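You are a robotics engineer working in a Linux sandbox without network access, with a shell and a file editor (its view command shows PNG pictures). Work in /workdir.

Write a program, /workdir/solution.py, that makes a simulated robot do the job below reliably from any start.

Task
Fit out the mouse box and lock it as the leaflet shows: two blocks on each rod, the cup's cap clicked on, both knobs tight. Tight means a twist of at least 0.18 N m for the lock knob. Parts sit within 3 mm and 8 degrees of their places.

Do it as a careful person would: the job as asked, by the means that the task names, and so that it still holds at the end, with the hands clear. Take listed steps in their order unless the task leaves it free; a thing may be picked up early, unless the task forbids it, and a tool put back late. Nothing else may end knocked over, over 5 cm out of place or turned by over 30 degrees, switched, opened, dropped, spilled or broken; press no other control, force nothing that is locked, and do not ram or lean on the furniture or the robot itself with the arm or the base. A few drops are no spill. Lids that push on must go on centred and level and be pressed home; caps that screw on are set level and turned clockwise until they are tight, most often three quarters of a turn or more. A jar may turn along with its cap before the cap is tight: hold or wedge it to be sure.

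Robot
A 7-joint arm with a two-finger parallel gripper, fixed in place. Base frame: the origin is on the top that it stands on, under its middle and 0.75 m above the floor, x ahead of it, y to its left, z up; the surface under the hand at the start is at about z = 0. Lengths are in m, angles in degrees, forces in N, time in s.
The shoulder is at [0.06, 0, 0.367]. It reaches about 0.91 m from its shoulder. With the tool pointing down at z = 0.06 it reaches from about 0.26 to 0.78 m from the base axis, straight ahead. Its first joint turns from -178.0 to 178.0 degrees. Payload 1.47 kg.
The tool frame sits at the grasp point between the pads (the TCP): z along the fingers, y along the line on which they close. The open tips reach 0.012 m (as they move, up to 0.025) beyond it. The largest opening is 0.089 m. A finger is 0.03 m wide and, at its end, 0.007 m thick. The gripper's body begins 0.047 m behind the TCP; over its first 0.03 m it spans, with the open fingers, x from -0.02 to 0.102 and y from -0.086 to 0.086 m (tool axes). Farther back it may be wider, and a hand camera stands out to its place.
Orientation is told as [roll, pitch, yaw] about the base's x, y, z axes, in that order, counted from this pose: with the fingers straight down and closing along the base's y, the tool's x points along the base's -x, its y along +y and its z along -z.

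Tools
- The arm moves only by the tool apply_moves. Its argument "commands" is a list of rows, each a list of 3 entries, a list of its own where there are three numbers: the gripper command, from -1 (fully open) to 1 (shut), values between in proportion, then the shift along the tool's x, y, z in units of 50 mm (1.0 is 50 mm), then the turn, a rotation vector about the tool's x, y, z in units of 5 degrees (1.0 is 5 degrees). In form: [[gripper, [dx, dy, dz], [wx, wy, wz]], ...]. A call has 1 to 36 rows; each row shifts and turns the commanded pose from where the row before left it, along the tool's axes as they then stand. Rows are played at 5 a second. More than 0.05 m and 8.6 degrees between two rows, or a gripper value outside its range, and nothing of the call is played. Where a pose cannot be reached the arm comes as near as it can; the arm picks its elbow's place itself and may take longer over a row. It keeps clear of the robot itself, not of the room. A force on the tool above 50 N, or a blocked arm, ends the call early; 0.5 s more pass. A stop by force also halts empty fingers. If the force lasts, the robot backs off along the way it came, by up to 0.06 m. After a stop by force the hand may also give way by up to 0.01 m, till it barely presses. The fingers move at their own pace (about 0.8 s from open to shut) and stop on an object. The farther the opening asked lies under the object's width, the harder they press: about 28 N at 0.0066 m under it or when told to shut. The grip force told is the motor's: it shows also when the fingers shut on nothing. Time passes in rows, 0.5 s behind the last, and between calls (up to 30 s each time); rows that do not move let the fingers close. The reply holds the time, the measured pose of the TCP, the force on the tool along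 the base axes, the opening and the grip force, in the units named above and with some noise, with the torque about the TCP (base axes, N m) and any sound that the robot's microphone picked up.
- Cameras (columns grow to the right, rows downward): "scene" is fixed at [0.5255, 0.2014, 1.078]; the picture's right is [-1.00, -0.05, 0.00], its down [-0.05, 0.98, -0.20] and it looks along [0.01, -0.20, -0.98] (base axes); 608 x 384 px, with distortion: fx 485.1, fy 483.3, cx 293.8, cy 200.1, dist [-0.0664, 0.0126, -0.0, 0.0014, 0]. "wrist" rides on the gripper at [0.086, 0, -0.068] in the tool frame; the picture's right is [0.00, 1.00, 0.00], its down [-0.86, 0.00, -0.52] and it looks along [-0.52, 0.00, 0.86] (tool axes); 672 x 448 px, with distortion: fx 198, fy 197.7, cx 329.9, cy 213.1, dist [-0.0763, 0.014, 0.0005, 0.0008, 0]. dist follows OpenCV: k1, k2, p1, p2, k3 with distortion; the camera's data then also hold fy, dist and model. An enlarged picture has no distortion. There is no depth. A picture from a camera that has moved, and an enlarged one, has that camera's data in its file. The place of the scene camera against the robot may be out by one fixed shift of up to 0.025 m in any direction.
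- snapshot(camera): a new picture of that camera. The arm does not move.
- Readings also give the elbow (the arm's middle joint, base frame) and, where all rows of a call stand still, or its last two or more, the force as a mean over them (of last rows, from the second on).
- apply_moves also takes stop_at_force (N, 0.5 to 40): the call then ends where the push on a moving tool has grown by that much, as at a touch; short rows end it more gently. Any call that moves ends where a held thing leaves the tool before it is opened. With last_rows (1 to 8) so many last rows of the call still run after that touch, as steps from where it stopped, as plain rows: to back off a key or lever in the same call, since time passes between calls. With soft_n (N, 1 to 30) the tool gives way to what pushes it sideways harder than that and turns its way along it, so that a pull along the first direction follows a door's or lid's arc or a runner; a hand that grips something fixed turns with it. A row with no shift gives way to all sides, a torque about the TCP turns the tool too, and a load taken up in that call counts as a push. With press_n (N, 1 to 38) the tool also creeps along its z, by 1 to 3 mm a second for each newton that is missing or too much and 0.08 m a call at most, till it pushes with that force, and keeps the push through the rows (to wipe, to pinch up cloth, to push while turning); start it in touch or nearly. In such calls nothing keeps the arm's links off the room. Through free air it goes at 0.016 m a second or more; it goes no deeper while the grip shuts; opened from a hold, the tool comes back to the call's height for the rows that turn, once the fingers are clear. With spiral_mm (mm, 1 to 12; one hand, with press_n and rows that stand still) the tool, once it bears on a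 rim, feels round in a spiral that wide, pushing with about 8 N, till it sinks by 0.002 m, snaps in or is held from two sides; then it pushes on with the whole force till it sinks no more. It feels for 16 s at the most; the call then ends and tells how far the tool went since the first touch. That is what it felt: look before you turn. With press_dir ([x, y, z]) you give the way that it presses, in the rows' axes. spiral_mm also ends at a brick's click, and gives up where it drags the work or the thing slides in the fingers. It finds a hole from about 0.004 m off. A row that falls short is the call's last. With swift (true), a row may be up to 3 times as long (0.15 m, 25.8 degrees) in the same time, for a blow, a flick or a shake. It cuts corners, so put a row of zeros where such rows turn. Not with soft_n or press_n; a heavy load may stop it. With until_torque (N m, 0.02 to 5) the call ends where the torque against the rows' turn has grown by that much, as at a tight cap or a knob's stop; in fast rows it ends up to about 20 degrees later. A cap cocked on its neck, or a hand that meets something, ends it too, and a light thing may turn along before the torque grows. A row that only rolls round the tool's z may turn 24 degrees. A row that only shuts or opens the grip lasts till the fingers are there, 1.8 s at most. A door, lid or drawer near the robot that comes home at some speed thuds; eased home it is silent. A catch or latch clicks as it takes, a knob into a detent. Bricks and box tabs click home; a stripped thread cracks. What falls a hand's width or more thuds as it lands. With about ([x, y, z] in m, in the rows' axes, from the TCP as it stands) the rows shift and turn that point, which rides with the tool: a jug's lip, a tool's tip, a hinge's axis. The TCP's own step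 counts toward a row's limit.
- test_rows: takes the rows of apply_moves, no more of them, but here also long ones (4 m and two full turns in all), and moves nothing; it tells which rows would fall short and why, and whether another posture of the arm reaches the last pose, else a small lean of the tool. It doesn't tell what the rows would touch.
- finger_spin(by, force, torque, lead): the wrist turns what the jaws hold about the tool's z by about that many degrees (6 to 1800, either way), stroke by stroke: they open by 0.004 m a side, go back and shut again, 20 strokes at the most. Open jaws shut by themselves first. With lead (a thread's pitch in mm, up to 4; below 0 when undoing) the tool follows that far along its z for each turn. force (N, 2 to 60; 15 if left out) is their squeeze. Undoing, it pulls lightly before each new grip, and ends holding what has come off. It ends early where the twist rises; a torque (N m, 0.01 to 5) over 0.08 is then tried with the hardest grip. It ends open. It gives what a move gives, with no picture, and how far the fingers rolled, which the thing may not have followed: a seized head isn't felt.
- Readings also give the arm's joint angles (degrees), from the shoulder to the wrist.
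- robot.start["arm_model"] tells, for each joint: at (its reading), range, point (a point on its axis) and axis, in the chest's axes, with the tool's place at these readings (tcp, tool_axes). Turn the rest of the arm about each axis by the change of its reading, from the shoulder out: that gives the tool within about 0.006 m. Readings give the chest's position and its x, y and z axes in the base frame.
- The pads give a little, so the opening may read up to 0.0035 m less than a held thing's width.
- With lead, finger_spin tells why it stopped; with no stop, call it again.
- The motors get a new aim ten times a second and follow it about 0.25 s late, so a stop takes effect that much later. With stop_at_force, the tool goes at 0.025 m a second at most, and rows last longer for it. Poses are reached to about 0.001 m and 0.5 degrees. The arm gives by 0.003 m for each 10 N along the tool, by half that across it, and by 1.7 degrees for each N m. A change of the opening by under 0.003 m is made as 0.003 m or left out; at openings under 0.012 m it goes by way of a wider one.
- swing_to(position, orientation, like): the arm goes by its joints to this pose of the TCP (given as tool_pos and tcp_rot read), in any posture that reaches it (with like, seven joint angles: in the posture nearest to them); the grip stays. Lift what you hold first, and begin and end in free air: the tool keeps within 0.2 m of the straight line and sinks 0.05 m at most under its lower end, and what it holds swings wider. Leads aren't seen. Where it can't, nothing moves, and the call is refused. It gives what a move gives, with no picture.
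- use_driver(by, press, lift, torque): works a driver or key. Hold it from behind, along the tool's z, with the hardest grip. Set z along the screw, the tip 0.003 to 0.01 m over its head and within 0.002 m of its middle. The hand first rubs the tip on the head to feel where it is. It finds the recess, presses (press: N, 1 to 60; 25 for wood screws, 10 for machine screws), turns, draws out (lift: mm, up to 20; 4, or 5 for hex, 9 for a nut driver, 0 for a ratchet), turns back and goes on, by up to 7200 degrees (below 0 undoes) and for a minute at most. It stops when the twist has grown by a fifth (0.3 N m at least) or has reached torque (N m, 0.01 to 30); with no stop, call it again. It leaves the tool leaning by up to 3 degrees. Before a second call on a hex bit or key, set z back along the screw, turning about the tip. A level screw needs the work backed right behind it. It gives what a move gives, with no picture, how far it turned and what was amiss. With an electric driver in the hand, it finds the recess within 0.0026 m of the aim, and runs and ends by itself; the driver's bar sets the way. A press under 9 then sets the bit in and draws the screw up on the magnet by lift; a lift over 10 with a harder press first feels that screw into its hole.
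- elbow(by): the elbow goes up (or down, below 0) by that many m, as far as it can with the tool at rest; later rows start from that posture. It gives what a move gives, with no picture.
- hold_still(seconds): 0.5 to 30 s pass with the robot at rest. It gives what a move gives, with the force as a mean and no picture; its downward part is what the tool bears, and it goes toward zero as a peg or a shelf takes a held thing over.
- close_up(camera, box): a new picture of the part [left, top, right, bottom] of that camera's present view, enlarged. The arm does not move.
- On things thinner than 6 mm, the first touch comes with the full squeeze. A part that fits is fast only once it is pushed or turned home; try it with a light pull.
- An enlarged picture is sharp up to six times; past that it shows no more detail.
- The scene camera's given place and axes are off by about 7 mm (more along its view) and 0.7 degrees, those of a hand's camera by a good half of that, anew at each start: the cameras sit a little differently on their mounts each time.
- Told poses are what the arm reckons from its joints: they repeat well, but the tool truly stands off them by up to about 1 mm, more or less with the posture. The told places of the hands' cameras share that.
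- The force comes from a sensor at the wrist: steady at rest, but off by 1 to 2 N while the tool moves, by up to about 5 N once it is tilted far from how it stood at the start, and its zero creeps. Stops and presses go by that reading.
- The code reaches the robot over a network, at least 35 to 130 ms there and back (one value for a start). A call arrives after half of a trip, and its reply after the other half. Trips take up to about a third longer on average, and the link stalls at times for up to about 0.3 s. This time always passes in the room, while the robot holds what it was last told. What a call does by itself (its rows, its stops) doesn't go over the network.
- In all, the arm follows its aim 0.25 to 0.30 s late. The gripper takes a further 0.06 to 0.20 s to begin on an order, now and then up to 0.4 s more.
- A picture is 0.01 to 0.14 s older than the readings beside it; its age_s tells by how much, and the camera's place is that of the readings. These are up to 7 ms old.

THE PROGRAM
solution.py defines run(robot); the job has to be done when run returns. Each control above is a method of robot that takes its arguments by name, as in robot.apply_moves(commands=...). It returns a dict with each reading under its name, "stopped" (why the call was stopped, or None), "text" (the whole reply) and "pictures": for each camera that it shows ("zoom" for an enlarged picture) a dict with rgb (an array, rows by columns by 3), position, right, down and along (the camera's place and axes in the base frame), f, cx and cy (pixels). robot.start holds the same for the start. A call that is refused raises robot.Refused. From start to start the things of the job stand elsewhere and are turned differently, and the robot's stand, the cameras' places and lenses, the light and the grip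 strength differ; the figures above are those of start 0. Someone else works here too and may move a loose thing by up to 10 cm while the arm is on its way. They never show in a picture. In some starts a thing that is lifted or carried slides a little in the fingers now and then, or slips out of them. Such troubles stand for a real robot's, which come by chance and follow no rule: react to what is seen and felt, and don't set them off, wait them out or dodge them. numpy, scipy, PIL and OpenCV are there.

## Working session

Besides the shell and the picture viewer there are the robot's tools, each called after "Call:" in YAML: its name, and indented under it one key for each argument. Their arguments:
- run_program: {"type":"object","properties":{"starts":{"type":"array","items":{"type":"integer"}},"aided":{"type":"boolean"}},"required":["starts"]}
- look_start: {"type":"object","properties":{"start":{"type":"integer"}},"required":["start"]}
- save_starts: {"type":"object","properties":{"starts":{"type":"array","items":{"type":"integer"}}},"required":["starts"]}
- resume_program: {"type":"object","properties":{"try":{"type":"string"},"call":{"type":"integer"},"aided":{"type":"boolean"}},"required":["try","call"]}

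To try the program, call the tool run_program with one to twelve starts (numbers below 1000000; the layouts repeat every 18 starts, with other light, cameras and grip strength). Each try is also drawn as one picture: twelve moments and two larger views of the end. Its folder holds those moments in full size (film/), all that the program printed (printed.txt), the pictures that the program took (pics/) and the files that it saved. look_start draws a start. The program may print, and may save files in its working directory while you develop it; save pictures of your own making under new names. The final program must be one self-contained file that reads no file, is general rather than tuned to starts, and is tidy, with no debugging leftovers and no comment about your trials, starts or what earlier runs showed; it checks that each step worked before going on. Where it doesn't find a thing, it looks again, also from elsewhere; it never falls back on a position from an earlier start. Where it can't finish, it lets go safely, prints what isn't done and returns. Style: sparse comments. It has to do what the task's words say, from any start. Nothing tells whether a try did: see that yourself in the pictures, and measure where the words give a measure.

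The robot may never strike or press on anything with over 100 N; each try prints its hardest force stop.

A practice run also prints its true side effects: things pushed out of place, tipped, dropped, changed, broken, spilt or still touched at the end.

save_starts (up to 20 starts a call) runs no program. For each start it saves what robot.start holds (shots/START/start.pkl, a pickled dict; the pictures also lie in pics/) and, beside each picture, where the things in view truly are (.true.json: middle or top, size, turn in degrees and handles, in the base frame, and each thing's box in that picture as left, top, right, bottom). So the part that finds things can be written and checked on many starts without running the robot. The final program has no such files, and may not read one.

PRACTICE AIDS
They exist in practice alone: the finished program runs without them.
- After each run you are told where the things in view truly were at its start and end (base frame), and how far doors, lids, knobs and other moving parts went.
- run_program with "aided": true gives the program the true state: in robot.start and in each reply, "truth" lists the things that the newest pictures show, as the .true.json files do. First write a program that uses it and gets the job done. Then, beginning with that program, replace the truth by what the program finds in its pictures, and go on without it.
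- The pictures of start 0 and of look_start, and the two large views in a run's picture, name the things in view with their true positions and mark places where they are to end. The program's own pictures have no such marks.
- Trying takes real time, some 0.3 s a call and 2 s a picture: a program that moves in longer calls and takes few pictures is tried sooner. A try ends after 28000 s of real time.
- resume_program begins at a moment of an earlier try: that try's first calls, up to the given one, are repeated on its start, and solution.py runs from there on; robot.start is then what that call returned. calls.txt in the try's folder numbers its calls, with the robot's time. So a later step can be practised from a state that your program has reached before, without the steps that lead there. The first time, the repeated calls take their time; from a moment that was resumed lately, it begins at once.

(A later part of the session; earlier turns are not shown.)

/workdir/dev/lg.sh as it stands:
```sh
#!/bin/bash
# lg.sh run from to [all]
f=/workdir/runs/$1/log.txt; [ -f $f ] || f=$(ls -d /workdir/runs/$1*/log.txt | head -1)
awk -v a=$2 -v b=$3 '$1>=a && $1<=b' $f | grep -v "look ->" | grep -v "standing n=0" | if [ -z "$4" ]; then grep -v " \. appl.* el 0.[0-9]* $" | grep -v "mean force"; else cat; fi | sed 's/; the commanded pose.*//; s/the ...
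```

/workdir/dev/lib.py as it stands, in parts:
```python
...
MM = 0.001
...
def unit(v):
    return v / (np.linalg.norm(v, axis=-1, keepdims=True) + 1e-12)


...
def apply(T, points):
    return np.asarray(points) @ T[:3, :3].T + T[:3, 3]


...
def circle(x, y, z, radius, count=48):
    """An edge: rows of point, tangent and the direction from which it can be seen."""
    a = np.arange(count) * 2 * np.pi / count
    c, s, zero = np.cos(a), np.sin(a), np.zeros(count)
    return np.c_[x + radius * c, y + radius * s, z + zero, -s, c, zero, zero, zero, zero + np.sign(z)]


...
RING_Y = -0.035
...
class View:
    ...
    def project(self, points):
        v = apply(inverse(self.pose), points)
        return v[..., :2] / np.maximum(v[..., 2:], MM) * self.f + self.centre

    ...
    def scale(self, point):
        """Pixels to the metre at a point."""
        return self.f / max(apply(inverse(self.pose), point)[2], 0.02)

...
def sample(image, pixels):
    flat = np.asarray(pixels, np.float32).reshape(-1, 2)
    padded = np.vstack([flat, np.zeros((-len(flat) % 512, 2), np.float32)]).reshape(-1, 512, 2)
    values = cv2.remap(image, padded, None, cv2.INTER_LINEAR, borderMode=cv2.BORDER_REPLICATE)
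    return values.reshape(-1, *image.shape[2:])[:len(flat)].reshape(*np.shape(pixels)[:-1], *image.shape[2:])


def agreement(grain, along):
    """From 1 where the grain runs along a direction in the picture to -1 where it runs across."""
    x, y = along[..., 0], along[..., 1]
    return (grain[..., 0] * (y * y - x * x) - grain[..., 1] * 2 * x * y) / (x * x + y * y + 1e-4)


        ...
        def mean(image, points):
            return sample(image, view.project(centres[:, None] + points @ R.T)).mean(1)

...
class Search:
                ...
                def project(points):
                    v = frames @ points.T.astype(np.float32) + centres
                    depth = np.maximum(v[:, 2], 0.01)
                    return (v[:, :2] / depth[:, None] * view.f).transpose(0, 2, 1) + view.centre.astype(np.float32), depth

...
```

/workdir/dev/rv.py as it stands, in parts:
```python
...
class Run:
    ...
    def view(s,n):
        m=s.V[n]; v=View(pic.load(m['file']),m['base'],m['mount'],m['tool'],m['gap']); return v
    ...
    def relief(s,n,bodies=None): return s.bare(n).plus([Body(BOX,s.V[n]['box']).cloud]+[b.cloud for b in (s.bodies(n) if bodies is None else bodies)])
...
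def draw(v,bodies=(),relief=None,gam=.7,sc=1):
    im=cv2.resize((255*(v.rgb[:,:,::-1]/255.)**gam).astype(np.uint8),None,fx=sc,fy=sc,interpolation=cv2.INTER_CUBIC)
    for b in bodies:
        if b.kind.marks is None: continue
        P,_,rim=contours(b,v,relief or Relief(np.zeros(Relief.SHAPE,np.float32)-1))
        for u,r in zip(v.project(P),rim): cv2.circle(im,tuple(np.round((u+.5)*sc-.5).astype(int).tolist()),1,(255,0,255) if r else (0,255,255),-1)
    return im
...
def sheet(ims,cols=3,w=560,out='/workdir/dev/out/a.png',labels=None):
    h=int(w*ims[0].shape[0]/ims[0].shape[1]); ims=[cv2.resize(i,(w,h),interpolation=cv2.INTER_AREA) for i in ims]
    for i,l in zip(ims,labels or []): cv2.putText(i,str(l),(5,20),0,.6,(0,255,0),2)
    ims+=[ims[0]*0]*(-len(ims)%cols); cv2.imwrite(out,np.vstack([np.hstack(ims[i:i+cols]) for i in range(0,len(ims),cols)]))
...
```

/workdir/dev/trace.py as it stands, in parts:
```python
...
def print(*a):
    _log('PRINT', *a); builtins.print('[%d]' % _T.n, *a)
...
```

```bash
cd /workdir && W=190 dev/lg.sh 018_start19 62 226 | grep -v "best ->" | grep -v "inspect (" | cut -c1-200
```

```text
 67   12   look_in_hand -> True 0.60 hand [-0.2 -0.  30.7] axis [  0.    0.  -57.3] baffle [ 60.7 149.4  29.1] tilt 0.1 err [-1.   0.1 -1.3] tilt 0
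 68   12  deliver baffle
 68   12   INJECT baffle 0.94
 69   12  PRINT the baffle slipped out
 69   12  hunt ('baffle', array([ 65.6,  12. , 158.9]))
 81   15   inspect -> baffle [ 51.9 -13.9  43.3] tilt 68.4 err [0.5 0.2 2. ] tilt 68
 81   15   note -> baffle [ 51.9 -13.9  43.3] tilt 68.4 err [0.5 0.2 2. ] tilt 68
 81   15  hunt -> baffle [ 51.9 -13.9  43.3] tilt 68.4 err [0.5 0.2 2. ] tilt 68
 81   20  fetch baffle [ 51.9 -13.9  43.3] tilt 68.4 err [0.5 0.2 2. ] tilt 68
 81   24   drag baffle [ 51.9 -13.9  43.3] tilt 68.4 err [0.5 0.2 2. ] tilt 68
 87   28    . apply 13 {'stop_at_force': 3} [ 52.3 -14.5  71.9] F [-0.3, 0.1, 0.9] gap 0.0 J [26, 44, 10, 99, -11, 38, -34] el 0.54 ["stopped in row 11: F
 89   28   drag -> [ 33.6 -29.4  43.3]
 89   28  PRINT the baffle could not be gripped where it lay
 89   28  hunt ('baffle', array([ 33.6, -29.4,  43.3]))
101   32   inspect -> baffle [ 47.4 -15.3  43.7] tilt 67.1 err [0.2 0.2 1.3] tilt 66
101   32   note -> baffle [ 47.4 -15.3  43.7] tilt 67.1 err [0.2 0.2 1.3] tilt 66
101   32  hunt -> baffle [ 47.4 -15.3  43.7] tilt 67.1 err [0.2 0.2 1.3] tilt 66
101   35  fetch baffle [ 47.4 -15.3  43.7] tilt 67.1 err [0.2 0.2 1.3] tilt 66
102   39   reachable -> cost 8.1 to [ 61.5 150.9  29. ] w 84 in hand [ 4.   0.  28.1] lean 27 open 89/89
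104   39   refit -> 0.96 baffle [ 48.  -14.6  43.5] tilt 66.7 err [0.9 0.9 1.2] tilt 66
105   42   reachable -> cost 9.2 to [ 61.5 150.9  29. ] w 84 in hand [-4.   0.  22.3] lean 17 open 89/89
110   42   . apply 13 {'stop_at_force': 8} [ 50.1 -25.6  85.5] F [-1.3, -0.5, 2.3] gap 88.8 J [26, 45, 3, 93, 19, 48, 57] el 0.54 ["stopped in row 9: F
111   42  PRINT the baffle was not between the fingers
111   42  hunt ('baffle', array([ 48. , -14.6,  43.5]))
123   46   inspect -> baffle [ 47.5 -15.2  43.9] tilt 66.9 err [0.4 0.4 1.5] tilt 66
123   46   note -> baffle [ 47.5 -15.2  43.9] tilt 66.9 err [0.4 0.4 1.5] tilt 66
123   46  hunt -> baffle [ 47.5 -15.2  43.9] tilt 66.9 err [0.4 0.4 1.5] tilt 66
123   50  fetch baffle [ 47.5 -15.2  43.9] tilt 66.9 err [0.4 0.4 1.5] tilt 66
124   53   reachable -> cost 8.4 to [ 61.5 150.9  29. ] w 84 in hand [ 2.   0.  25.1] lean 27 open 89/89
126   53   refit -> 0.96 baffle [ 47.5 -14.7  43.7] tilt 66.7 err [0.4 0.8 1.4] tilt 66
127   57   reachable -> cost 8.1 to [ 61.5 150.9  29. ] w 84 in hand [ 2.   0.  27.1] lean 27 open 89/89
131   57   . apply 12 {'stop_at_force': 8} [ 47.8 -28.9  68.7] F [-0.6, -0.6, -0.5] gap 88.4 J [-2, 59, 36, 86, -8, 54, -111] el 0.48 ["stopped in row 12: F
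135   57  PRINT the baffle was not between the fingers
135   57  hunt ('baffle', array([ 47.5, -14.7,  43.7]))
147   61   inspect -> baffle [ 44.  -12.9  44. ] tilt 79.2 err [0.3 0.5 1.6] tilt 79
147   61   note -> baffle [ 44.  -12.9  44. ] tilt 79.2 err [0.3 0.5 1.6] tilt 79
147   61  hunt -> baffle [ 44.  -12.9  44. ] tilt 79.2 err [0.3 0.5 1.6] tilt 79
147   64  fetch baffle [ 44.  -12.9  44. ] tilt 79.2 err [0.3 0.5 1.6] tilt 79
148   67   reachable -> cost 14.2 to [-305.  -80.    7.] w 84 in hand [ 8.  -0.  13.2] lean 7 open 89/89
150   67   refit -> 0.79 baffle [ 44.1 -12.8  43.8] tilt 78.6 err [0.5 0.6 1.4] tilt 79
151   70   reachable -> cost 14.2 to [-305.  -80.    7.] w 84 in hand [ 8.  -0.  13.2] lean 7 open 89/89
157   70   look_in_hand -> True 0.79 hand [ 8.1  0.2 14.8] axis [56.6 -1.1 -8.6] baffle [ 44.5 -12.4  43. ] tilt 80.0 err [0.2 0.3 0.7] tilt 80
158   70  deliver baffle
160   70   look_in_hand -> True 0.87 hand [ 7.9 -0.2 16.9] axis [ 56.2  -0.6 -11.3] baffle [-305.1  -79.5   26.3] tilt 87.0 err [-0.9 -0.3 -1.1] tilt 86
160   70   mouth -> [0. 0. 0.]
160   70   set_down [-308.   -83.2   25.1]
164   71    . apply 9 {'stop_at_force': 7} [-307.5  -84.3   24.9] F [0.1, 0.0, 1.1] gap 84.0 J [8, 22, -6, 155, -70, 9, -18] el 0.62 ["stopped in row 9: F
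164   71   set_down -> True off [ 0.5 -1.1 -0.3]
166   71  PRINT the baffle was set down to be gripped anew
166   71  hunt ('baffle', array([-304.5,  -81. ,    6.7]))
178   74   inspect -> baffle [-303.7  -80.2    7.8] tilt 88.8 err [0.4 0.4 0.4] tilt 90
178   74   note -> baffle [-303.7  -80.2    7.8] tilt 88.8 err [0.4 0.4 0.4] tilt 90
178   74  hunt -> baffle [-303.7  -80.2    7.8] tilt 88.8 err [0.4 0.4 0.4] tilt 90
178   76  fetch baffle [-62.8 150.4  29. ] tilt 0.1 err [ 0.   1.4 -1.3] tilt 0
179   76   reachable -> cost 0.1 to [64.8 11.9 55.5] w 4 in hand [ 0.   0.  31.1] lean 0 open 16/16
181   76   refit -> 0.68 baffle [-63.1 150.1  29.1] tilt 0.0 err [-0.4  1.1 -1.2] tilt 0
182   76   reachable -> cost 0.0 to [64.8 11.9 55.5] w 4 in hand [ 0.   0.  31.1] lean 0 open 16/16
188   76   look_in_hand -> True 0.87 hand [ 0.4 -0.5 30. ] axis [ -0.4  -0.  -57.3] baffle [-62.9 150.3  29.1] tilt 0.1 err [-0.8  0.6 -1.2] tilt 1
189   76  deliver baffle
190   76   . apply 14  [-18.  112.9 108. ] F [-0.3, 0.6, -0.2] gap 0.0 J [26, 30, 22, 120, -19, 34, 16] el 0.60 ['stopped in row 5: the held thing left the tool
190   76  PRINT the baffle slipped out
190   76  hunt ('baffle', array([-18. , 112.9, 108. ]))
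202   80   inspect -> baffle [-55.9 116.3   7.1] tilt 90.0 err [-0.3  1.2 -0.2] tilt 90
202   80   note -> baffle [-55.9 116.3   7.1] tilt 90.0 err [-0.3  1.2 -0.2] tilt 90
202   80  hunt -> baffle [-55.9 116.3   7.1] tilt 90.0 err [-0.3  1.2 -0.2] tilt 90
202   83  fetch baffle [-55.9 116.3   7.1] tilt 90.0 err [-0.3  1.2 -0.2] tilt 90
203   85   reachable -> cost 10.7 to [-62.8 150.4  29. ] w 84 in hand [-4.   0.  23.1] lean 50 open 89/89
205   85   refit -> 0.99 baffle [-56.1 116.1   7.1] tilt 89.9 err [-0.5  1.  -0.2] tilt 90
206   87   reachable -> cost 10.8 to [-62.8 150.4  29. ] w 84 in hand [-4.   0.  23.1] lean 50 open 89/89
212   87   look_in_hand -> True 0.99 hand [-3.7  0.5 24.8] axis [36.9  0.  43.8] baffle [-56.1 115.5   7.3] tilt 90.0 err [-0.5  0.5 -0. ] tilt 90
213   87  deliver baffle
215   87   look_in_hand -> True 1.00 hand [-3.8 -0.  25.4] axis [36.9  0.2 43.8] baffle [-63.3 150.3  64.5] tilt 0.2 err [ 0.2 -0.8  0.1] tilt 180
215   87   mouth -> [ 0. -0. -0.]
215   87   set_down [-62.7 169.7  46. ]
219   87    . apply 13 {'stop_at_force': 7} [-62.7 168.7  47.1] F [0.8, -1.5, 1.4] gap 84.0 J [45, 47, 27, 108, -63, 69, -22] el 0.53 ["stopped in row 13: F
219   87   set_down -> True off [-0.  -1.1  1.1]
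221   87   confirm baffle [-62.7 149.3  30.2] tilt 0.3 err [  0.8  -1.9 -34.2] tilt 180
224   87    refit -> 0.94 baffle [-62.8 151.3  28.4] tilt 0.1 err [ 0.   2.3 -1.9] tilt 180
224   87  PRINT GIVEN UP ('baffle', 1, 0)
224   88  fetch baffle [-62.8 151.3  28.4] tilt 0.1 err [ 0.   2.3 -1.9] tilt 180
225   88   reachable -> cost 0.1 to [-64.8  11.9  55.5] w 4 in hand [ 0.   0.  31.1] lean 0 open 16/16
```

```bash
cd /workdir && for d in runs/01[0-8]*/; do [ -f $d/log.txt ] && awk -v d=$d '/INJECT/{inj=1} /deliver /{st=$1} /slipped out/{ if(!inj){want=1; n=$1; s=st} inj=0} /hunt \(/{ if(want==1){ l=$0; sub(/.*hunt/,"",l); printf "%s %d(+%d) %s", d, n, n-s, l; want=2} } /hunt ->/{ if(want==2){ l=$0; sub(/.*hunt ->/,"",l); print " => " l; want=0} } END{ if(want==2) print ""}' $d/log.txt; done | cut -c1-170; ls runs | wc -l; ls runs | cut -c1-3 | uniq -c | tr '\n' ' '
```

```text
runs/013_start6/ 102(+1)  ('baffle', array([ 38.2, 105.7, 143.1])) =>  baffle [ 35.  111.4   7.1] tilt 88.6 err [ 0.6 -0.1  0.8] tilt 90
runs/013_start6/ 163(+1)  ('baffle', array([-88.8, 147.8,  75.3])) =>  baffle [-109.9  124.2    6.7] tilt 88.1 err [ 0.7 -0.3  0.4] tilt 90
runs/013_start6/ 242(+15)  ('baffle', array([-61.8, 137.3,  60.4])) =>  baffle [-58.5 154.3  18.9] tilt 89.8 err [ 1.1 -0.1  0.6] tilt 90
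runs/015_start22/ 264(+21)  ('cap', array([-260.2,  139. ,   44.7])) =>  cap [-260.5  139.4   10. ] tilt 0.0 err [ 0.1 -0.4  0.6] tilt 0
runs/015_start26/ 151(+1)  ('block', array([ 58.3, -29.8, 128.7])) =>  block [ 42.2 -23.4  46.1] tilt 89.8 err [-0.1 -0.   1.4] tilt 90
runs/016_start18/ 224(+1)  ('block', array([-174.7,  -13.6,  113.4])) =>  block [-199.4   -7.7   12.9] tilt 0.0 err [-0.9 -0.5  1.5] tilt 0
runs/016_start23/ 291(+36)  ('lid', array([245.4,  -8.5,  55.1])) =>  lid [253.9  -4.5   7. ] tilt 0.0 err [-1.2  0.6  0.2] tilt 0
runs/016_start26/ 72(+11)  ('baffle', array([ 74. ,   8.1, 138. ])) =>  baffle [60.3 12.2 77.1] tilt 45.0 err [-0.5  0.1  1.3] tilt 45
runs/017_start19/ 505(+1)  ('knob', array([-260.8,   20. ,   85.6])) =>  knob [-304.2   31.9   14.9] tilt 0.7 err [0.2 0.9 0.6] tilt 0
runs/017_start27/ 182(+39)  ('rod', array([117.1,  67.5, 118.4])) =>  rod [ 55.5 142.2   7.9] tilt 84.7 err [ 57.4 168.6 -32.4] tilt 76
runs/018_start19/ 190(+1)  ('baffle', array([-18. , 112.9, 108. ])) =>  baffle [-55.9 116.3   7.1] tilt 90.0 err [-0.3  1.2 -0.2] tilt 90
runs/018_start19/ 678(+1)  ('cup', array([-209.3,   33.2,   80.8])) =>  cup [-197.7   -5.5   19.3] tilt 0.9 err [-0.1  0.7  0.9] tilt 0
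59
      1 002       1 003       1 004       1 005       1 006       1 007       1 008       1 009       2 010      12 011       1 012       1 013       3 014      12 015       8 016       6 017       6 018 
```

```bash
cd /workdir && cat > dev/l2.sh <<'EOF'
#!/bin/bash
W=${W:-175} /workdir/dev/lg.sh "$@" | grep -v "best ->\|inspect \|note ->\|mouth ->\|track_box" | sed 's/ J \[[^]]*\] el 0.[0-9]*//; s/^\( *[0-9]*\) *[0-9]* /\1 /'
EOF
chmod +x dev/l2.sh; dev/l2.sh 018_start24 60 165; echo ......; dev/l2.sh 018_start24 260 430
```

```text
 60   refit -> 0.70 rod holder [-185.1  -75.    12.5] tilt 0.0 
 60   refit -> 0.70 rod [-185.5  -74.6   28.9] tilt 1.3 err [-1.1 -0.3 -0.8] tilt 0
 60   verify -> True
 63   refit -> 0.71 rod holder [-240.   -75.1   12.4] tilt 0.0 
 63   refit -> 0.68 rod [-240.4  -74.8   28.9] tilt 1.1 err [-1.  -0.3 -0.8] tilt 0
 63   verify -> True
 63  fetch baffle [-62.  150.5  28.9] tilt 0.1 err [ 0.1 -0.6 -1.8] tilt 0
 63   drag baffle [-62.  150.5  28.9] tilt 0.1 err [ 0.1 -0.6 -1.8] tilt 0
 69    . apply 12 {'stop_at_force': 3} [-50.3 147.8  80. ] F [-0.1, 0.1, 0.5] gap 0.0 ["stopped in row 8: F
 71   drag -> [-38.  109.   28.9]
 71  PRINT the baffle could not be gripped where it lay
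 71  hunt ('baffle', array([-38. , 109. ,  28.9]))
 83  hunt -> baffle [ 62.7 151.7  30.4] tilt 3.7 err [ 0.8  0.2 -0.3] tilt 0
 83  fetch baffle [-62.  150.9  28.8] tilt 0.1 err [-0.9 -2.2 -0.8] tilt 6
 84   reachable -> cost 0.1 to [64.9 12.  55.4] w 4 in hand [ 0.   0.  31.1] lean 0 open 16/16
 86   refit -> 0.46 baffle [-61.7 152.1  28.9] tilt 0.1 err [-0.6 -1.  -0.8] tilt 6
 86  PRINT the baffle is not where it was
 86  hunt ('baffle', array([-61.7, 152.1,  28.9]))
 98  hunt -> baffle [-61.3 152.1  29.7] tilt 5.6 err [-0.1 -1.   0. ] tilt 6
 98  fetch baffle [ 62.7 151.7  30.4] tilt 3.7 err [ 0.8  0.2 -0.3] tilt 0
 99   reachable -> cost 0.1 to [64.9 12.  55.4] w 4 in hand [ 0.   0.  31.1] lean 4 open 16/16
101   refit -> 0.73 baffle [ 62.1 150.9  30.4] tilt 3.8 err [ 0.3 -0.5 -0.3] tilt 0
102   reachable -> cost 0.1 to [64.9 12.  55.4] w 4 in hand [ 0.   0.  31.1] lean 4 open 16/16
108   look_in_hand -> True 0.57 hand [ 0.1 -0.3 30.2] axis [  0.6   0.3 -57.3] baffle [ 62.1 150.4  30.9] tilt 3.6 err [ 0.3 -0.1  0.2] tilt 2
109  deliver baffle
109   INJECT baffle 0.22
110  PRINT the baffle slipped out
110  hunt ('baffle', array([ 67.2,  84.9, 143.8]))
122  hunt -> baffle [65.4 94.1 18.8] tilt 60.2 err [-0.6 -1.4  0.2] tilt 60
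122  fetch baffle [-61.3 152.1  29.7] tilt 5.6 err [-0.1 -1.   0. ] tilt 6
123   reachable -> cost 0.2 to [64.9 12.  55.4] w 4 in hand [ 0.   0.  31.1] lean 6 open 16/16
125   refit -> 0.85 baffle [-61.6 151.9  29.6] tilt 5.7 err [-0.4 -1.2 -0.1] tilt 6
126   reachable -> cost 0.2 to [64.9 12.  55.4] w 4 in hand [ 0.   0.  31.1] lean 6 open 16/16
132   look_in_hand -> True 0.79 hand [ 0.5  0.1 30.7] axis [ -0.4   0.1 -57.3] baffle [-61.5 151.9  29.6] tilt 5.7 err [-0.3 -1.2 -0.1] tilt 6
133  deliver baffle
135   look_in_hand -> True 0.68 hand [ 1.   0.1 29.3] axis [ -0.3   0.2 -57.3] baffle [ 65.   11.6 128.8] tilt 0.3 err [ 0.7 -0.8  0.1] tilt 1
135   set_down [64.1 12.5 84.4]
139    . apply 25 {'stop_at_force': 7} [64.3 12.3 86.8] F [-0.5, 0.5, 0.9] gap 3.9 ["stopped in row 25: F
139   set_down -> True off [ 0.2 -0.2  2.3]
141   confirm baffle [65.2 12.1 57.5] tilt 0.2 err [  0.9  -0.4 -71.2] tilt 1
145    refit -> 0.92 baffle [65.2 11.3 55.2] tilt 0.4 err [-0.1 -1.2 -1.5] tilt 0
145  fetch baffle [65.4 94.1 18.8] tilt 60.2 err [-0.6 -1.4  0.2] tilt 60
146   reachable -> cost 13.3 to [-62.  150.5  28.9] w 84 in hand [-6.  0. 24.] lean 0 open 89/89
148   refit -> 0.00 baffle [58.4 87.1 18.8] tilt 60.2 err [-7.6 -8.4  0.2] tilt 60
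148  PRINT the baffle is not where it was
148  hunt ('baffle', array([58.4, 87.1, 18.8]))
160  hunt -> baffle [65.4 94.3 19.4] tilt 59.2 err [-0.6 -1.2  0.7] tilt 60
160  fetch baffle [65.4 94.3 19.4] tilt 59.2 err [-0.6 -1.2  0.7] tilt 60
161   reachable -> cost 12.9 to [-62.  150.5  28.9] w 84 in hand [-4.  0. 22.] lean 1 open 89/89
163   refit -> 0.00 baffle [58.4 87.3 19.4] tilt 59.2 err [-7.6 -8.2  0.7] tilt 60
163  PRINT the baffle is not where it was
163  hunt ('baffle', array([58.4, 87.3, 19.4]))
......
260   look_in_hand -> True 0.17 hand [ 0.7 -0.5 29.8] axis [  0.    0.1 -57.3] rod [-185.3  -75.2   28.9] tilt 0.1 err [-0.9  0.1 -0.7] tilt 0
261  deliver rod
261   INJECT rod 0.54
262  PRINT the rod slipped out
262  hunt ('rod', array([ -2.7, -55.9, 146.6]))
295  hunt -> rod [ -1.8 -52.6  37.4] tilt 90.0 err [ 1.7  0.1 -5.2] tilt 90
295  fetch rod [ -1.8 -52.6  37.4] tilt 90.0 err [ 1.7  0.1 -5.2] tilt 90
296   reachable -> cost 14.4 to [-165.  140.    8.] w 48 in hand [-12.   0.  21.] lean 0 open 60/60
298   refit -> 0.64 rod [ -3.  -57.2  37.5] tilt 90.0 err [ 0.5 -4.5 -5.2] tilt 90
299   reachable -> cost 16.9 to [-165.  140.    8.] w 48 in hand [-14.   0.  22.] lean 0 open 60/60
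304   look_in_hand -> True 0.69 hand [-14.7  -1.4  24.3] axis [-0.7 57.3 -0.1] rod [ -2.6 -57.8  38.2] tilt 89.9 err [-1.1 -5.1 -6.4] tilt 90
305  deliver rod
307   look_in_hand -> True 0.72 hand [-14.7  -1.5  22. ] axis [-0.6 57.3 -0.1] rod [-164.2  140.1   31.4] tilt 89.8 err [-1.1 -4.7 -4.3] tilt 90
307   set_down [-166.4  150.6   32.2]
311    . apply 9 {'stop_at_force': 5} [-166.5  150.4   31.2] F [-0.7, -0.2, 0.9] gap 48.0 ["stopped in row 9: F
311   set_down -> True off [-0.  -0.2 -1. ]
313  PRINT the rod was set down to be gripped anew
313  hunt ('rod', array([-165. ,  139.7,    7. ]))
331    . elbow 0 {'by': 0.0640309642539556} [-216.4  183.2  148.5] F [-0.5, 0.3, 0.3] gap 88.9 
335  hunt -> rod [-166.3  146.9   10.1] tilt 88.2 err [-1.2  2.1  1.4] tilt 90
335  fetch rod [-240.   -75.1   28.9] tilt 0.0 err [ -74.8 -219.8   20.3] tilt 90
336   reachable -> cost 0.0 to [ 65.1 -30.2  54.4] w 6 in hand [ 0.   0.  30.7] lean 0 open 18/18
338   refit -> 0.85 rod [-240.3  -74.9   28.9] tilt 0.0 err [-0.9 -0.4 -0.8] tilt 0
339   reachable -> cost 0.1 to [ 65.1 -30.2  54.4] w 6 in hand [ 0.   0.  30.7] lean 0 open 18/18
345   look_in_hand -> True 0.25 hand [ 0.7 -0.2 29.7] axis [ -0.5  -0.3 -57.3] rod [-240.3  -74.9   28.9] tilt 0.0 err [-0.9 -0.4 -0.8] tilt 0
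346  deliver rod
348   . elbow 0 {'by': 0.03692724862856822} [ 65.  -30.1 118.6] F [-0.4, 0.5, 0.2] gap 5.9 
349   look_in_hand -> True 0.79 hand [ 0.6  0.2 29.6] axis [ -0.5  -0.1 -57.3] rod [ 65.4 -30.   89. ] tilt 0.1 err [-0.  -1.5 -0.7] tilt 0
349   set_down [ 64.8 -29.9  84.5]
352    . apply 13 {'stop_at_force': 5} [ 64.9 -30.   84.7] F [-0.9, 0.7, 1.0] gap 5.9 ["stopped in row 13: F
352   set_down -> True off [ 0.1 -0.1  0.2]
354   confirm rod [ 65.3 -29.9  55.1] tilt 0.2 err [ -0.1  -1.4 -34.6] tilt 0
356    refit -> 0.64 rod [ 65.  -30.   55.3] tilt 0.3 err [-0.5 -1.5 -0.4] tilt 0
356  fetch rod [-166.3  146.9   10.1] tilt 88.2 err [-1.2  2.1  1.4] tilt 90
356   drag rod [-166.3  146.9   10.1] tilt 88.2 err [-1.2  2.1  1.4] tilt 90
361    . apply 12 {'stop_at_force': 3} [-166.8  146.8   36.2] F [-0.2, 0.6, 1.2] gap 0.0 ["stopped in row 9: F
363   drag -> [-154.3  146.9   10.1]
363  PRINT the rod could not be gripped where it lay
363  hunt ('rod', array([-154.3,  146.9,   10.1]))
372    . elbow 0 {'by': 0.07904081974462884} [-110.4   84.1  188.4] F [-0.3, 0.5, 0.3] gap 88.9 
397  hunt -> rod [ 58.7 146.1   8. ] tilt 90.0 err [223.8   2.3  -0.7] tilt 90
397  fetch rod [ 58.7 146.1   8. ] tilt 90.0 err [223.8   2.3  -0.7] tilt 90
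398   reachable -> cost 13.4 to [-165.  150.    8.] w 48 in hand [ 0.  0. 21.] lean 0 open 60/60
400   . elbow 0 {'by': 0.03335036052562668} [ 58.7 146.3  78.9] F [-0.4, 0.6, 0.3] gap 60.1 
401   refit -> 0.91 rod [ 54.2 139.6   7.9] tilt 89.9 err [219.3  -4.1  -0.7] tilt 90
402   reachable -> cost 13.4 to [-165.  150.    8.] w 48 in hand [ 0.  0. 21.] lean 0 open 60/60
406   . apply 12 {'stop_at_force': 8} [ 58.4 139.5  37.2] F [-0.6, 0.4, 1.4] gap 60.1 ["stopped in row 12: F
407  PRINT the rod was not between the fingers
407  hunt ('rod', array([ 54.2, 139.6,   7.9]))
419  hunt -> rod [ 57.8 145.7   7.9] tilt 90.0 err [223.    1.9  -0.8] tilt 90
419  fetch rod [ 57.8 145.7   7.9] tilt 90.0 err [223.    1.9  -0.8] tilt 90
420   reachable -> cost 13.4 to [-165.  150.    8.] w 48 in hand [ 0.  0. 21.] lean 0 open 60/60
422   refit -> 0.91 rod [ 54.3 139.6   7.9] tilt 90.0 err [219.5  -4.2  -0.8] tilt 90
423   reachable -> cost 13.4 to [-165.  150.    8.] w 48 in hand [ 0.  0. 21.] lean 0 open 60/60
427   . apply 12 {'stop_at_force': 8} [ 59.  138.8  36.7] F [-1.1, 1.0, 2.4] gap 60.1 ["stopped in row 12: F
428  PRINT the rod was not between the fingers
428  hunt ('rod', array([ 54.3, 139.6,   7.9]))
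```

```bash
cd /workdir && export OMP_NUM_THREADS=1 OPENBLAS_NUM_THREADS=1 && W=230 dev/lg.sh 018_start24 313 397 | grep "best\|inspect"; python - <<'EOF'
import sys; sys.path.insert(0,'/workdir/dev')
from rv import *
r=Run('018_start24'); ns=[n for n in r.V if 313<n<=336][:8]+[n for n in r.V if 262<n<=298][-5:-1]; print(ns)
sheet([draw(r.view(n)) for n in ns],4,w=460,labels=ns)
EOF
```

```text
316  150   best -> rod standing n=17317 0.44 [-166.  147.    8.] t90; 0.40 [-151.  150.   29.] t0; 0.37 [-234.  187.   29.] t0; -0.02 [-107.   11.   52.] t0
316  151   best -> rod fallen n=66000 0.33 [-152.  150.   26.] t13; -0.16 [-49. 202.  25.] t22; -0.25 [-49. 202.  25.] t28; -0.47 [-134.   18.   46.] t28; -1.50 [-159.  149.   14.] t30
316  151   inspect ('rod', array([-166.4,  146.9,   15. ]), 0.045)
325  151    best -> rod standing n=3970 0.43 [-165.  145.    8.] t90
325  153    best -> rod fallen n=72000 0.04 [-164.  145.    5.] t84; -0.14 [-165.  146.   10.] t81; -0.21 [-164.  145.    4.] t84; -2.41 [-166.  145.    6.] t65; -2.66 [-163.  146.    6.] t58
325  153   inspect -> None
325  153   inspect ('rod', array([-233.8,  187.2,   30.8]), 0.045)
335  154    best -> rod standing n=3952 0.10 [-265.  215.    8.] t90; 0.10 [-250.  214.    8.] t90; 0.03 [-218.  215.    8.] t90; 0.02 [-251.  214.    8.] t90
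335  156    best -> rod fallen n=54000 0.70 [-166.  147.   10.] t88; 0.68 [-167.  147.   10.] t90; -1.63 [-168.  143.    5.] t75; -1.79 [-168.  143.    5.] t74; -2.49 [-169.  144.    7.] t63
335  156   inspect -> rod [-166.3  146.9   10.1] tilt 88.2 err [-1.2  2.1  1.4] tilt 90
366  174   best -> rod standing n=17155 0.34 [-108.   26.   85.] t90; 0.31 [-110.   43.   85.] t90; 0.28 [-166.  146.    8.] t90; 0.09 [-145.  149.   29.] t0
366  174   best -> rod fallen n=66000 -0.09 [-49. 202.  26.] t20; -0.12 [-49. 203.  25.] t20; -0.27 [-133.   19.   47.] t30; -0.31 [-150.  149.   20.] t7; -0.40 [-133.   19.   46.] t28
366  174   inspect ('rod', array([-108.1,   26. ,   84.5]), 0.045)
376  175    best -> rod standing n=15551 0.24 [-111.   43.   84.] t90; 0.23 [-111.   43.   84.] t90; 0.12 [-108.  -13.   84.] t90; -0.03 [-104.   17.   55.] t0
376  177    best -> rod fallen n=72000 0.30 [-104.    3.   52.] t10; 0.08 [-108.  -22.   74.] t84; 0.04 [-62. -27.  48.] t34; 0.03 [-64. -26.  50.] t35; 0.03 [-104.   17.   63.] t2
376  177   inspect -> None
376  177   inspect ('rod', array([-154.3,  146.9,   15. ]), 0.06)
385  178    best -> rod standing n=5031 0.27 [-165.  144.    8.] t90
385  179    best -> rod fallen n=54000 0.25 [-165.  144.    6.] t89; -0.41 [-164.  144.    4.] t83; -0.48 [-165.  143.    4.] t82; -0.49 [-165.  143.    3.] t88; -1.77 [-163.  146.   15.] t59
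385  179   inspect -> None
388  180   best -> rod standing n=18862 0.82 [ 39. 146.  29.] t0; 0.41 [ 25. 205.   8.] t90; 0.35 [17. 74. 31.] t90; 0.26 [-4. 72. 31.] t90
388  180   best -> rod fallen n=66000 0.60 [ 44. 146.  27.] t17; 0.35 [ 37. 146.  22.] t1; 0.24 [ 37. 146.  22.] t1; -0.75 [ 39. 146.  23.] t51; -1.06 [ 38. 146.  25.] t51
388  180   inspect ('rod', array([ 39.4, 146.1,  15. ]), 0.045)
397  181    best -> rod standing n=8218 0.56 [ 59. 146.   8.] t90; 0.21 [ 35. 146.  29.] t0
397  183    best -> rod fallen n=72000 -0.53 [ 56. 146.  17.] t88; -0.53 [ 56. 146.  17.] t89; -0.59 [ 56. 145.  20.] t79; -1.80 [ 55. 146.  10.] t67; -2.52 [ 53. 146.   7.] t59
397  183   inspect -> rod [ 58.7 146.1   8. ] tilt 90.0 err [223.8   2.3  -0.7] tilt 90
[316, 319, 322, 325, 328, 332, 335, 286, 289, 292, 295]
```

View /workdir/dev/out/a.png

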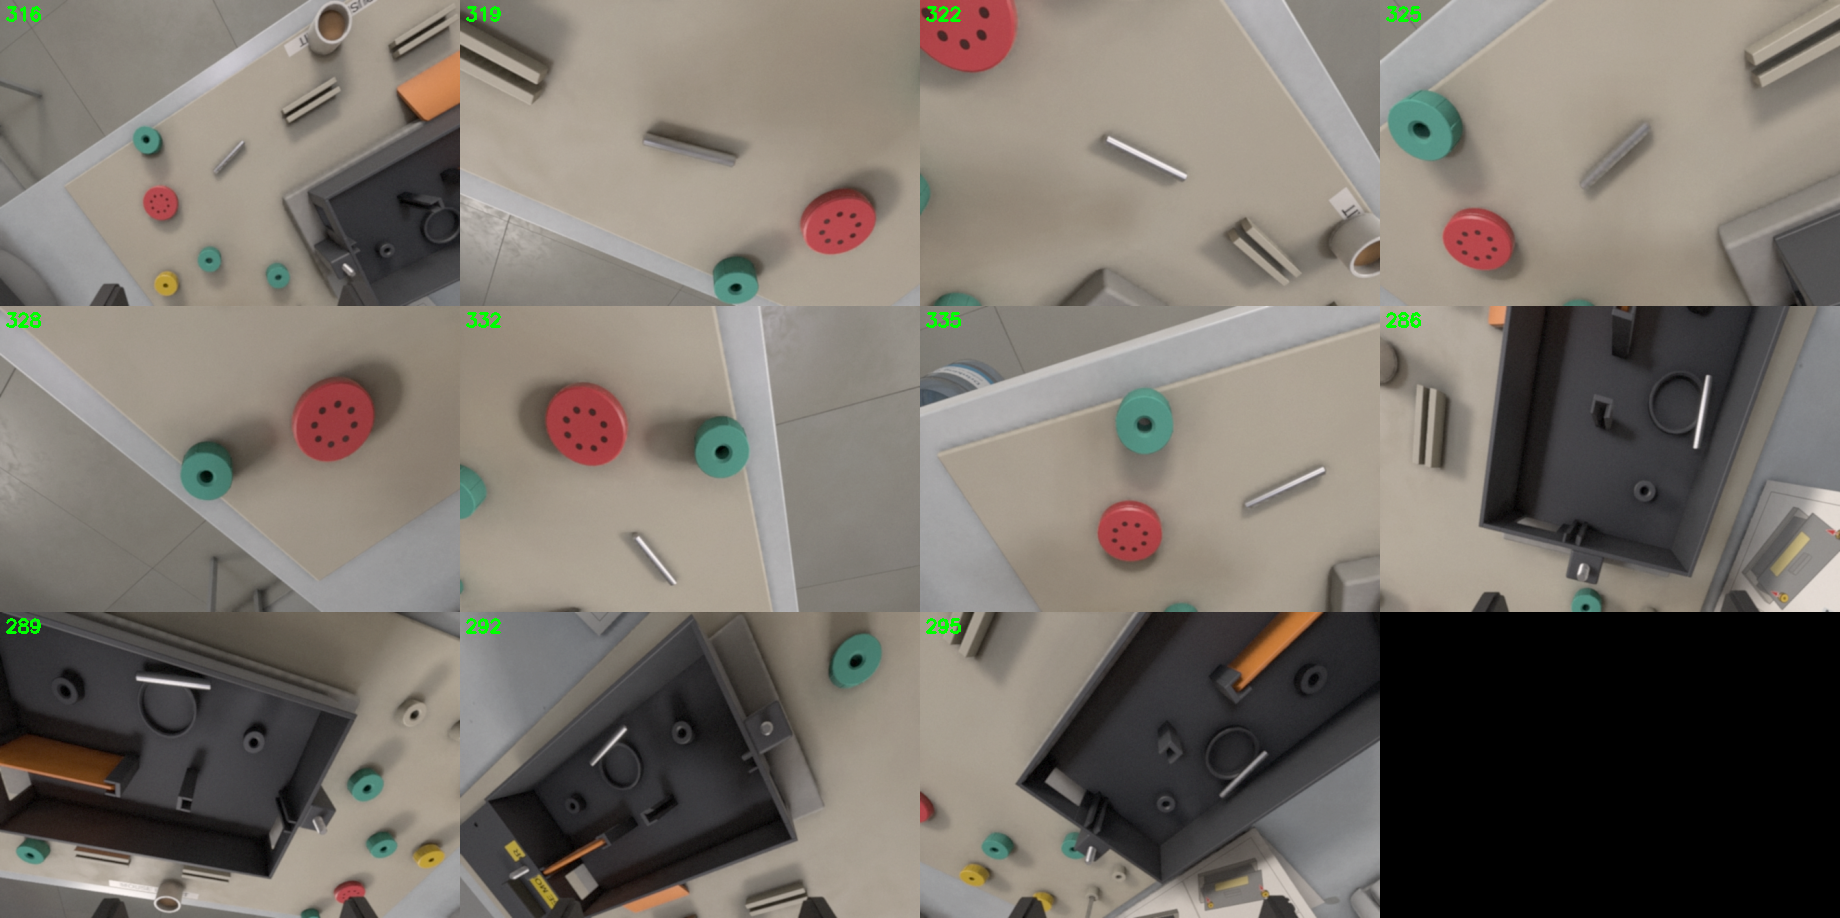

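```bash
cd /workdir && export OMP_NUM_THREADS=1 OPENBLAS_NUM_THREADS=1 && python - <<'EOF'
import sys; sys.path.insert(0,'/workdir/dev')
from rv import *
V=[]
for d,a,b in (('018_start24',262,296),('018_start21',112,200),('018_start20',68,200)):
    r=Run(d); V+=[(r.view(n),r.V[n]['box'],r.relief(n)) for n in r.V if a<n<b and 'inspect' in r.V[n]['caller']]
print(len(V))
zs=np.arange(30,44,1.); rs=np.arange(16,22.1,.4); S=np.zeros((len(zs),len(rs)))
for v,B,rel in V:
    g=v.grain
    for i,z in enumerate(zs):
        for j,rr in enumerate(rs):
            c=circle(0,RING_Y,z*MM,rr*MM,90); P=apply(B,c[:,:3]); px=v.project(P); al=v.project(P+1e-4*c[:,3:6])-px
            S[i,j]+=agreement(sample(g,px),unit(al)).mean()
print('    ',(rs*10).round().astype(int))
for z,row in zip(zs,S): print(int(z),'  ',' '.join('%3d'%x for x in row/len(V)*100))
r=Run('018_start24')
ims=[]
for n in (316,319,322,325,292):
    v=r.view(n); l=np.log(cv2.GaussianBlur(v.rgb,(0,0),.9)+10); c=l[...,2]-l[...,0]
    k=cv2.getStructuringElement(cv2.MORPH_ELLIPSE,(int(.009*v.scale(np.array([-.165,.145,.01])))|1,)*2); t=cv2.morphologyEx(c,cv2.MORPH_TOPHAT,k)
    ims.append(cv2.cvtColor(np.uint8(np.clip(t*1500,0,255)),cv2.COLOR_GRAY2BGR))
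v=r.view(289); u=v.project(np.array([0,RING_Y,.035])).astype(int); ims.append(draw(v,gam=.45)[u[1]-70:u[1]+70,u[0]-105:u[0]+105])
sheet(ims,3)
EOF
```

```text
45
     [160 164 168 172 176 180 184 188 192 196 200 204 208 212 216 220]
30     44  45  48  52  55  58  59  57  55  54  55  54  51  48  46  45
31     46  49  51  53  56  58  58  56  54  55  59  59  56  52  48  45
32     49  52  53  55  57  56  54  54  56  59  62  63  60  55  49  45
33     49  53  56  57  55  54  55  58  61  63  65  65  62  56  50  45
34     48  53  55  54  54  56  62  67  68  66  65  64  60  55  49  45
35     44  47  52  55  58  63  69  74  74  70  64  61  56  51  49  46
36     39  44  51  58  66  72  75  75  75  72  65  59  54  51  47  43
37     39  46  54  63  74  78  77  72  70  70  65  58  56  52  45  39
38     41  49  60  70  78  80  75  67  63  64  66  63  59  54  44  35
39     44  53  63  72  78  80  72  57  55  64  69  66  59  51  41  33
40     49  56  62  69  72  71  67  61  56  62  67  65  55  45  36  30
41     54  57  59  62  64  63  66  65  59  61  62  57  48  38  32  29
42     55  57  57  56  56  62  63  62  60  58  54  48  40  34  31  29
43     56  55  53  53  56  58  57  56  55  52  47  41  37  34  31  29
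```

View /workdir/dev/out/a.png

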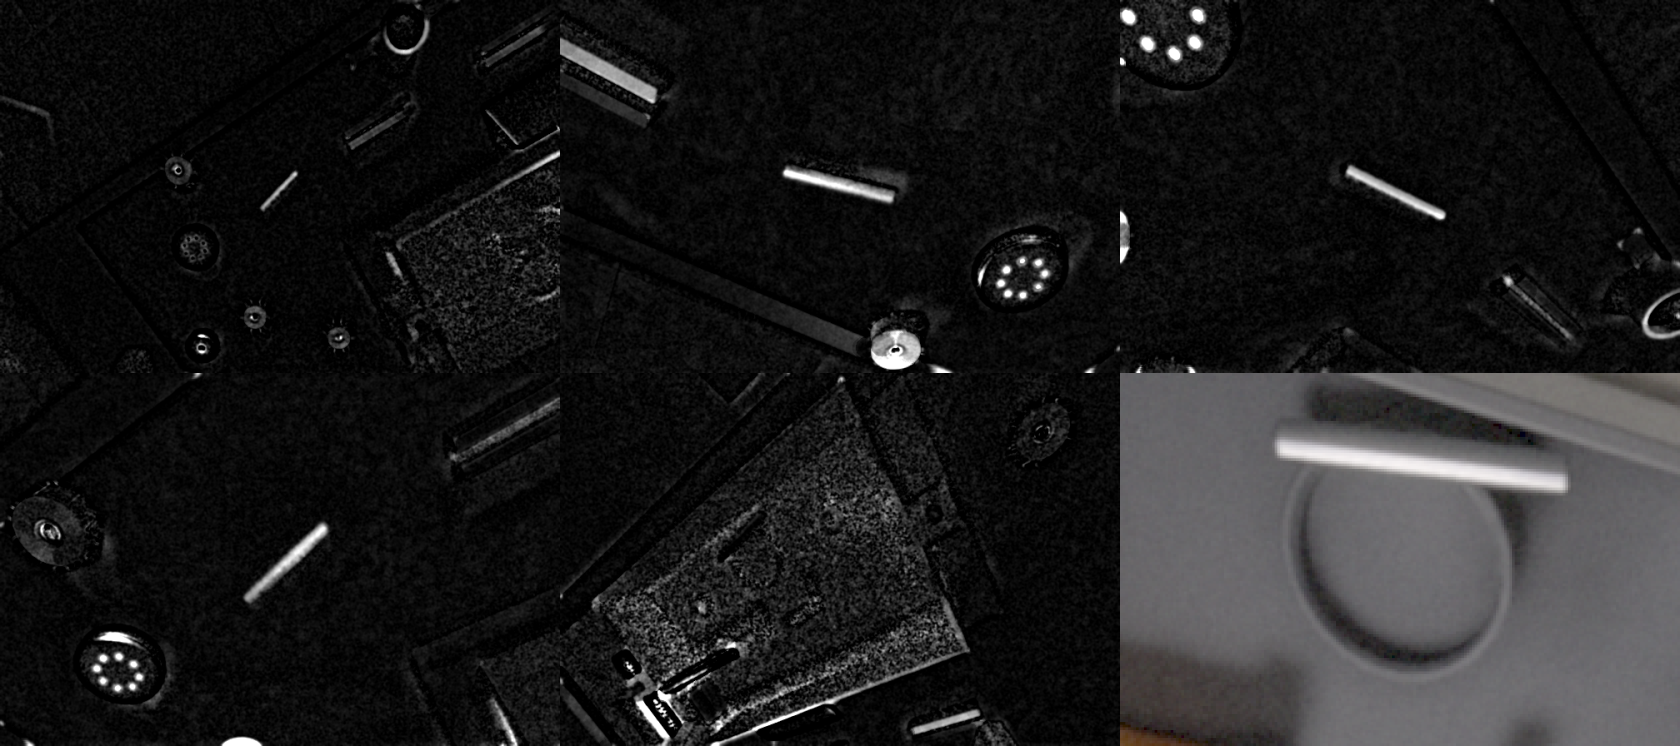

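```bash
cd /workdir && dev/l2.sh 018_start21 110 232; echo ....;  dev/l2.sh 018_start21 484 582 | grep -v "reachable\|\. appl"
```

```text
110   look_in_hand -> True 0.55 hand [-0.4 -1.1 29.5] axis [  0.3  -0.2 -57.3] rod [-186.2  -74.6   29. ] tilt 0.3 err [-1.5  1.4  0.8] tilt 0
111  deliver rod
111   INJECT rod 0.65
112  PRINT the rod slipped out
112  hunt ('rod', array([ 21.3, -48. , 121. ]))
121    . elbow 0 {'by': 0.054250964406489355} [ -13.8 -109.2  145.1] F [-0.5, -0.6, 0.4] gap 88.7 
134  hunt -> rod [ 10.5 -59.3  34. ] tilt 90.0 err [-1.4  1.1  0.8] tilt 90
134  fetch rod [ 10.5 -59.3  34. ] tilt 90.0 err [-1.4  1.1  0.8] tilt 90
134   drag rod [ 10.5 -59.3  34. ] tilt 90.0 err [-1.4  1.1  0.8] tilt 90
140    . apply 12 {'stop_at_force': 3} [ 17.4 -46.7  62.5] F [-0.5, -0.3, 1.3] gap 0.0 ["stopped in row 8: F
142   drag -> [ 28.9 -43.8  34. ]
142  PRINT the rod could not be gripped where it lay
142  hunt ('rod', array([ 28.9, -43.8,  34. ]))
154  hunt -> rod [ 10.1 -60.   33.9] tilt 90.0 err [-1.7  0.4  0.8] tilt 90
154  fetch rod [ 10.1 -60.   33.9] tilt 90.0 err [-1.7  0.4  0.8] tilt 90
154   drag rod [ 10.1 -60.   33.9] tilt 90.0 err [-1.7  0.4  0.8] tilt 90
160    . apply 12 {'stop_at_force': 3} [ 16.8 -47.5  62.5] F [0.0, -0.4, 0.9] gap 0.0 ["stopped in row 8: F
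162   drag -> [ 19.3 -52.2  33.9]
162  PRINT the rod could not be gripped where it lay
162  hunt ('rod', array([ 19.3, -52.2,  33.9]))
174  hunt -> rod [ 10.2 -59.   33.9] tilt 90.0 err [-1.6  1.3  0.7] tilt 90
174  fetch rod [ 10.2 -59.   33.9] tilt 90.0 err [-1.6  1.3  0.7] tilt 90
174   drag rod [ 10.2 -59.   33.9] tilt 90.0 err [-1.6  1.3  0.7] tilt 90
180    . apply 12 {'stop_at_force': 3} [ 16.7 -46.1  62.5] F [-0.1, -0.5, 0.7] gap 0.0 ["stopped in row 8: F
182   drag -> [ 28.6 -43.6  33.9]
182  PRINT the rod could not be gripped where it lay
182  hunt ('rod', array([ 28.6, -43.6,  33.9]))
191    . elbow 0 {'by': 0.042590633550651624} [ -24.1 -110.6  143.9] F [-0.7, -0.4, 0.9] gap 88.7 
195  hunt -> rod [ 10.4 -59.1  34. ] tilt 90.0 err [-1.5  1.3  0.8] tilt 90
195  fetch rod [ 10.4 -59.1  34. ] tilt 90.0 err [-1.5  1.3  0.8] tilt 90
195   drag rod [ 10.4 -59.1  34. ] tilt 90.0 err [-1.5  1.3  0.8] tilt 90
201    . apply 12 {'stop_at_force': 3} [ 17.3 -46.8  62.7] F [-0.5, -0.4, 1.4] gap 0.0 ["stopped in row 7: F
203   drag -> [ 28.8 -43.7  34. ]
203  PRINT the rod could not be gripped where it lay
203  hunt ('rod', array([ 28.8, -43.7,  34. ]))
224  hunt -> rod [ 10.4 -59.3  33.9] tilt 90.0 err [-1.5  1.1  0.8] tilt 90
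224  fetch rod [ 10.4 -59.3  33.9] tilt 90.0 err [-1.5  1.1  0.8] tilt 90
224   drag rod [ 10.4 -59.3  33.9] tilt 90.0 err [-1.5  1.1  0.8] tilt 90
230    . apply 12 {'stop_at_force': 3} [ 16.7 -46.9  62.3] F [-0.1, -0.6, 1.3] gap 0.0 ["stopped in row 8: F
232   drag -> [ 28.7 -43.9  33.9]
232  PRINT the rod could not be gripped where it lay
232  hunt ('rod', array([ 28.7, -43.9,  33.9]))
....
484  deliver cap
484   INJECT cap 0.75
485  PRINT the cap slipped out
485  hunt ('cap', array([-21.6,  -8.8, 123.3]))
497  hunt -> cap [-42.   44.   37.7] tilt 178.2 err [-0.8  0.4  2.5] tilt 180
497  fetch cap [-42.   44.   37.7] tilt 178.2 err [-0.8  0.4  2.5] tilt 180
500   refit -> 0.70 cap [-41.1  44.   37.7] tilt 178.2 err [0.1 0.4 2.6] tilt 180
507   look_in_hand -> True 0.68 hand [-3.7  0.2 22.4] axis [-10.   -0.1  56.4] cap [-41.8  43.3  37.2] tilt 178.1 err [-0.6 -0.3  2. ] tilt 180
508  deliver cap
510   look_in_hand -> True 0.89 hand [-6.6  0.2 24.8] axis [-10.   -0.2  56.4] cap [-125.3  122.3   28.7] tilt 179.7 err [-0.7  2.3 -0.5] tilt 178
510   set_down [-124.6  117.9   35.6]
514   set_down -> True off [ 0.  -0.7 -1.5]
516  PRINT the cap was set down to be gripped anew
516  hunt ('cap', array([-125. ,  119.2,    8.5]))
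528  hunt -> cap [-125.9  117.9   10. ] tilt 180.0 err [-1.3  0.8  0.8] tilt 180
528  fetch cap [-125.9  117.9   10. ] tilt 180.0 err [-1.3  0.8  0.8] tilt 180
531   . elbow 0 {'by': 0.03936278253876346} [-124.3  127.8   81.7] F [0.2, -0.8, -0.1] gap 51.9 
532   refit -> 0.96 cap [-125.2  118.3   10. ] tilt 179.9 err [-0.5  1.2  0.8] tilt 180
539   look_in_hand -> True 0.74 hand [-9.4  0.5 22. ] axis [-43.9   0.3  36.9] cap [-125.2  118.4   10.3] tilt 179.8 err [-0.6  1.3  1.1] tilt 179
540  deliver cap
542   look_in_hand -> True 0.91 hand [-11.1  -1.2  22.9] axis [-43.9   0.4  36.8] cap [-127.5  120.2   47.7] tilt 89.8 err [-1.5  0.3  1.5] tilt 89
542   set_down [-107.7  135.5   35.4]
546   set_down -> True off [ 1.4 -0.1  0.4]
548  PRINT the cap was set down to be gripped anew
548  hunt ('cap', array([-123.6,  120. ,   25.2]))
560  hunt -> cap [-126.9  122.    24.9] tilt 90.0 err [-0.8  0.7  0.7] tilt 90
560  fetch cap [-126.9  122.    24.9] tilt 90.0 err [-0.8  0.7  0.7] tilt 90
563   refit -> 0.89 cap [-126.8  122.4   25. ] tilt 90.2 err [-0.7  1.1  0.9] tilt 90
570   look_in_hand -> True 0.52 hand [-1.5 -0.4 18.3] axis [ 49.8  -0.2 -28.4] cap [-127.9  123.    26.3] tilt 90.2 err [-1.1 -0.5  0.1] tilt 90
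571  deliver cap
573   look_in_hand -> True 0.64 hand [-1.2 -0.7 18.3] axis [ 49.8  -0.2 -28.4] cap [-125.4  119.9   45.1] tilt 50.0 err [-0.8 -0.1 -0.1] tilt 130
573   set_down [-124.3  117.9   41.4]
577   set_down -> True off [ 0.   0.2 -1.5]
579  PRINT the cap was set down to be gripped anew
579  hunt ('cap', array([-125. ,  120.2,   21.7]))
```

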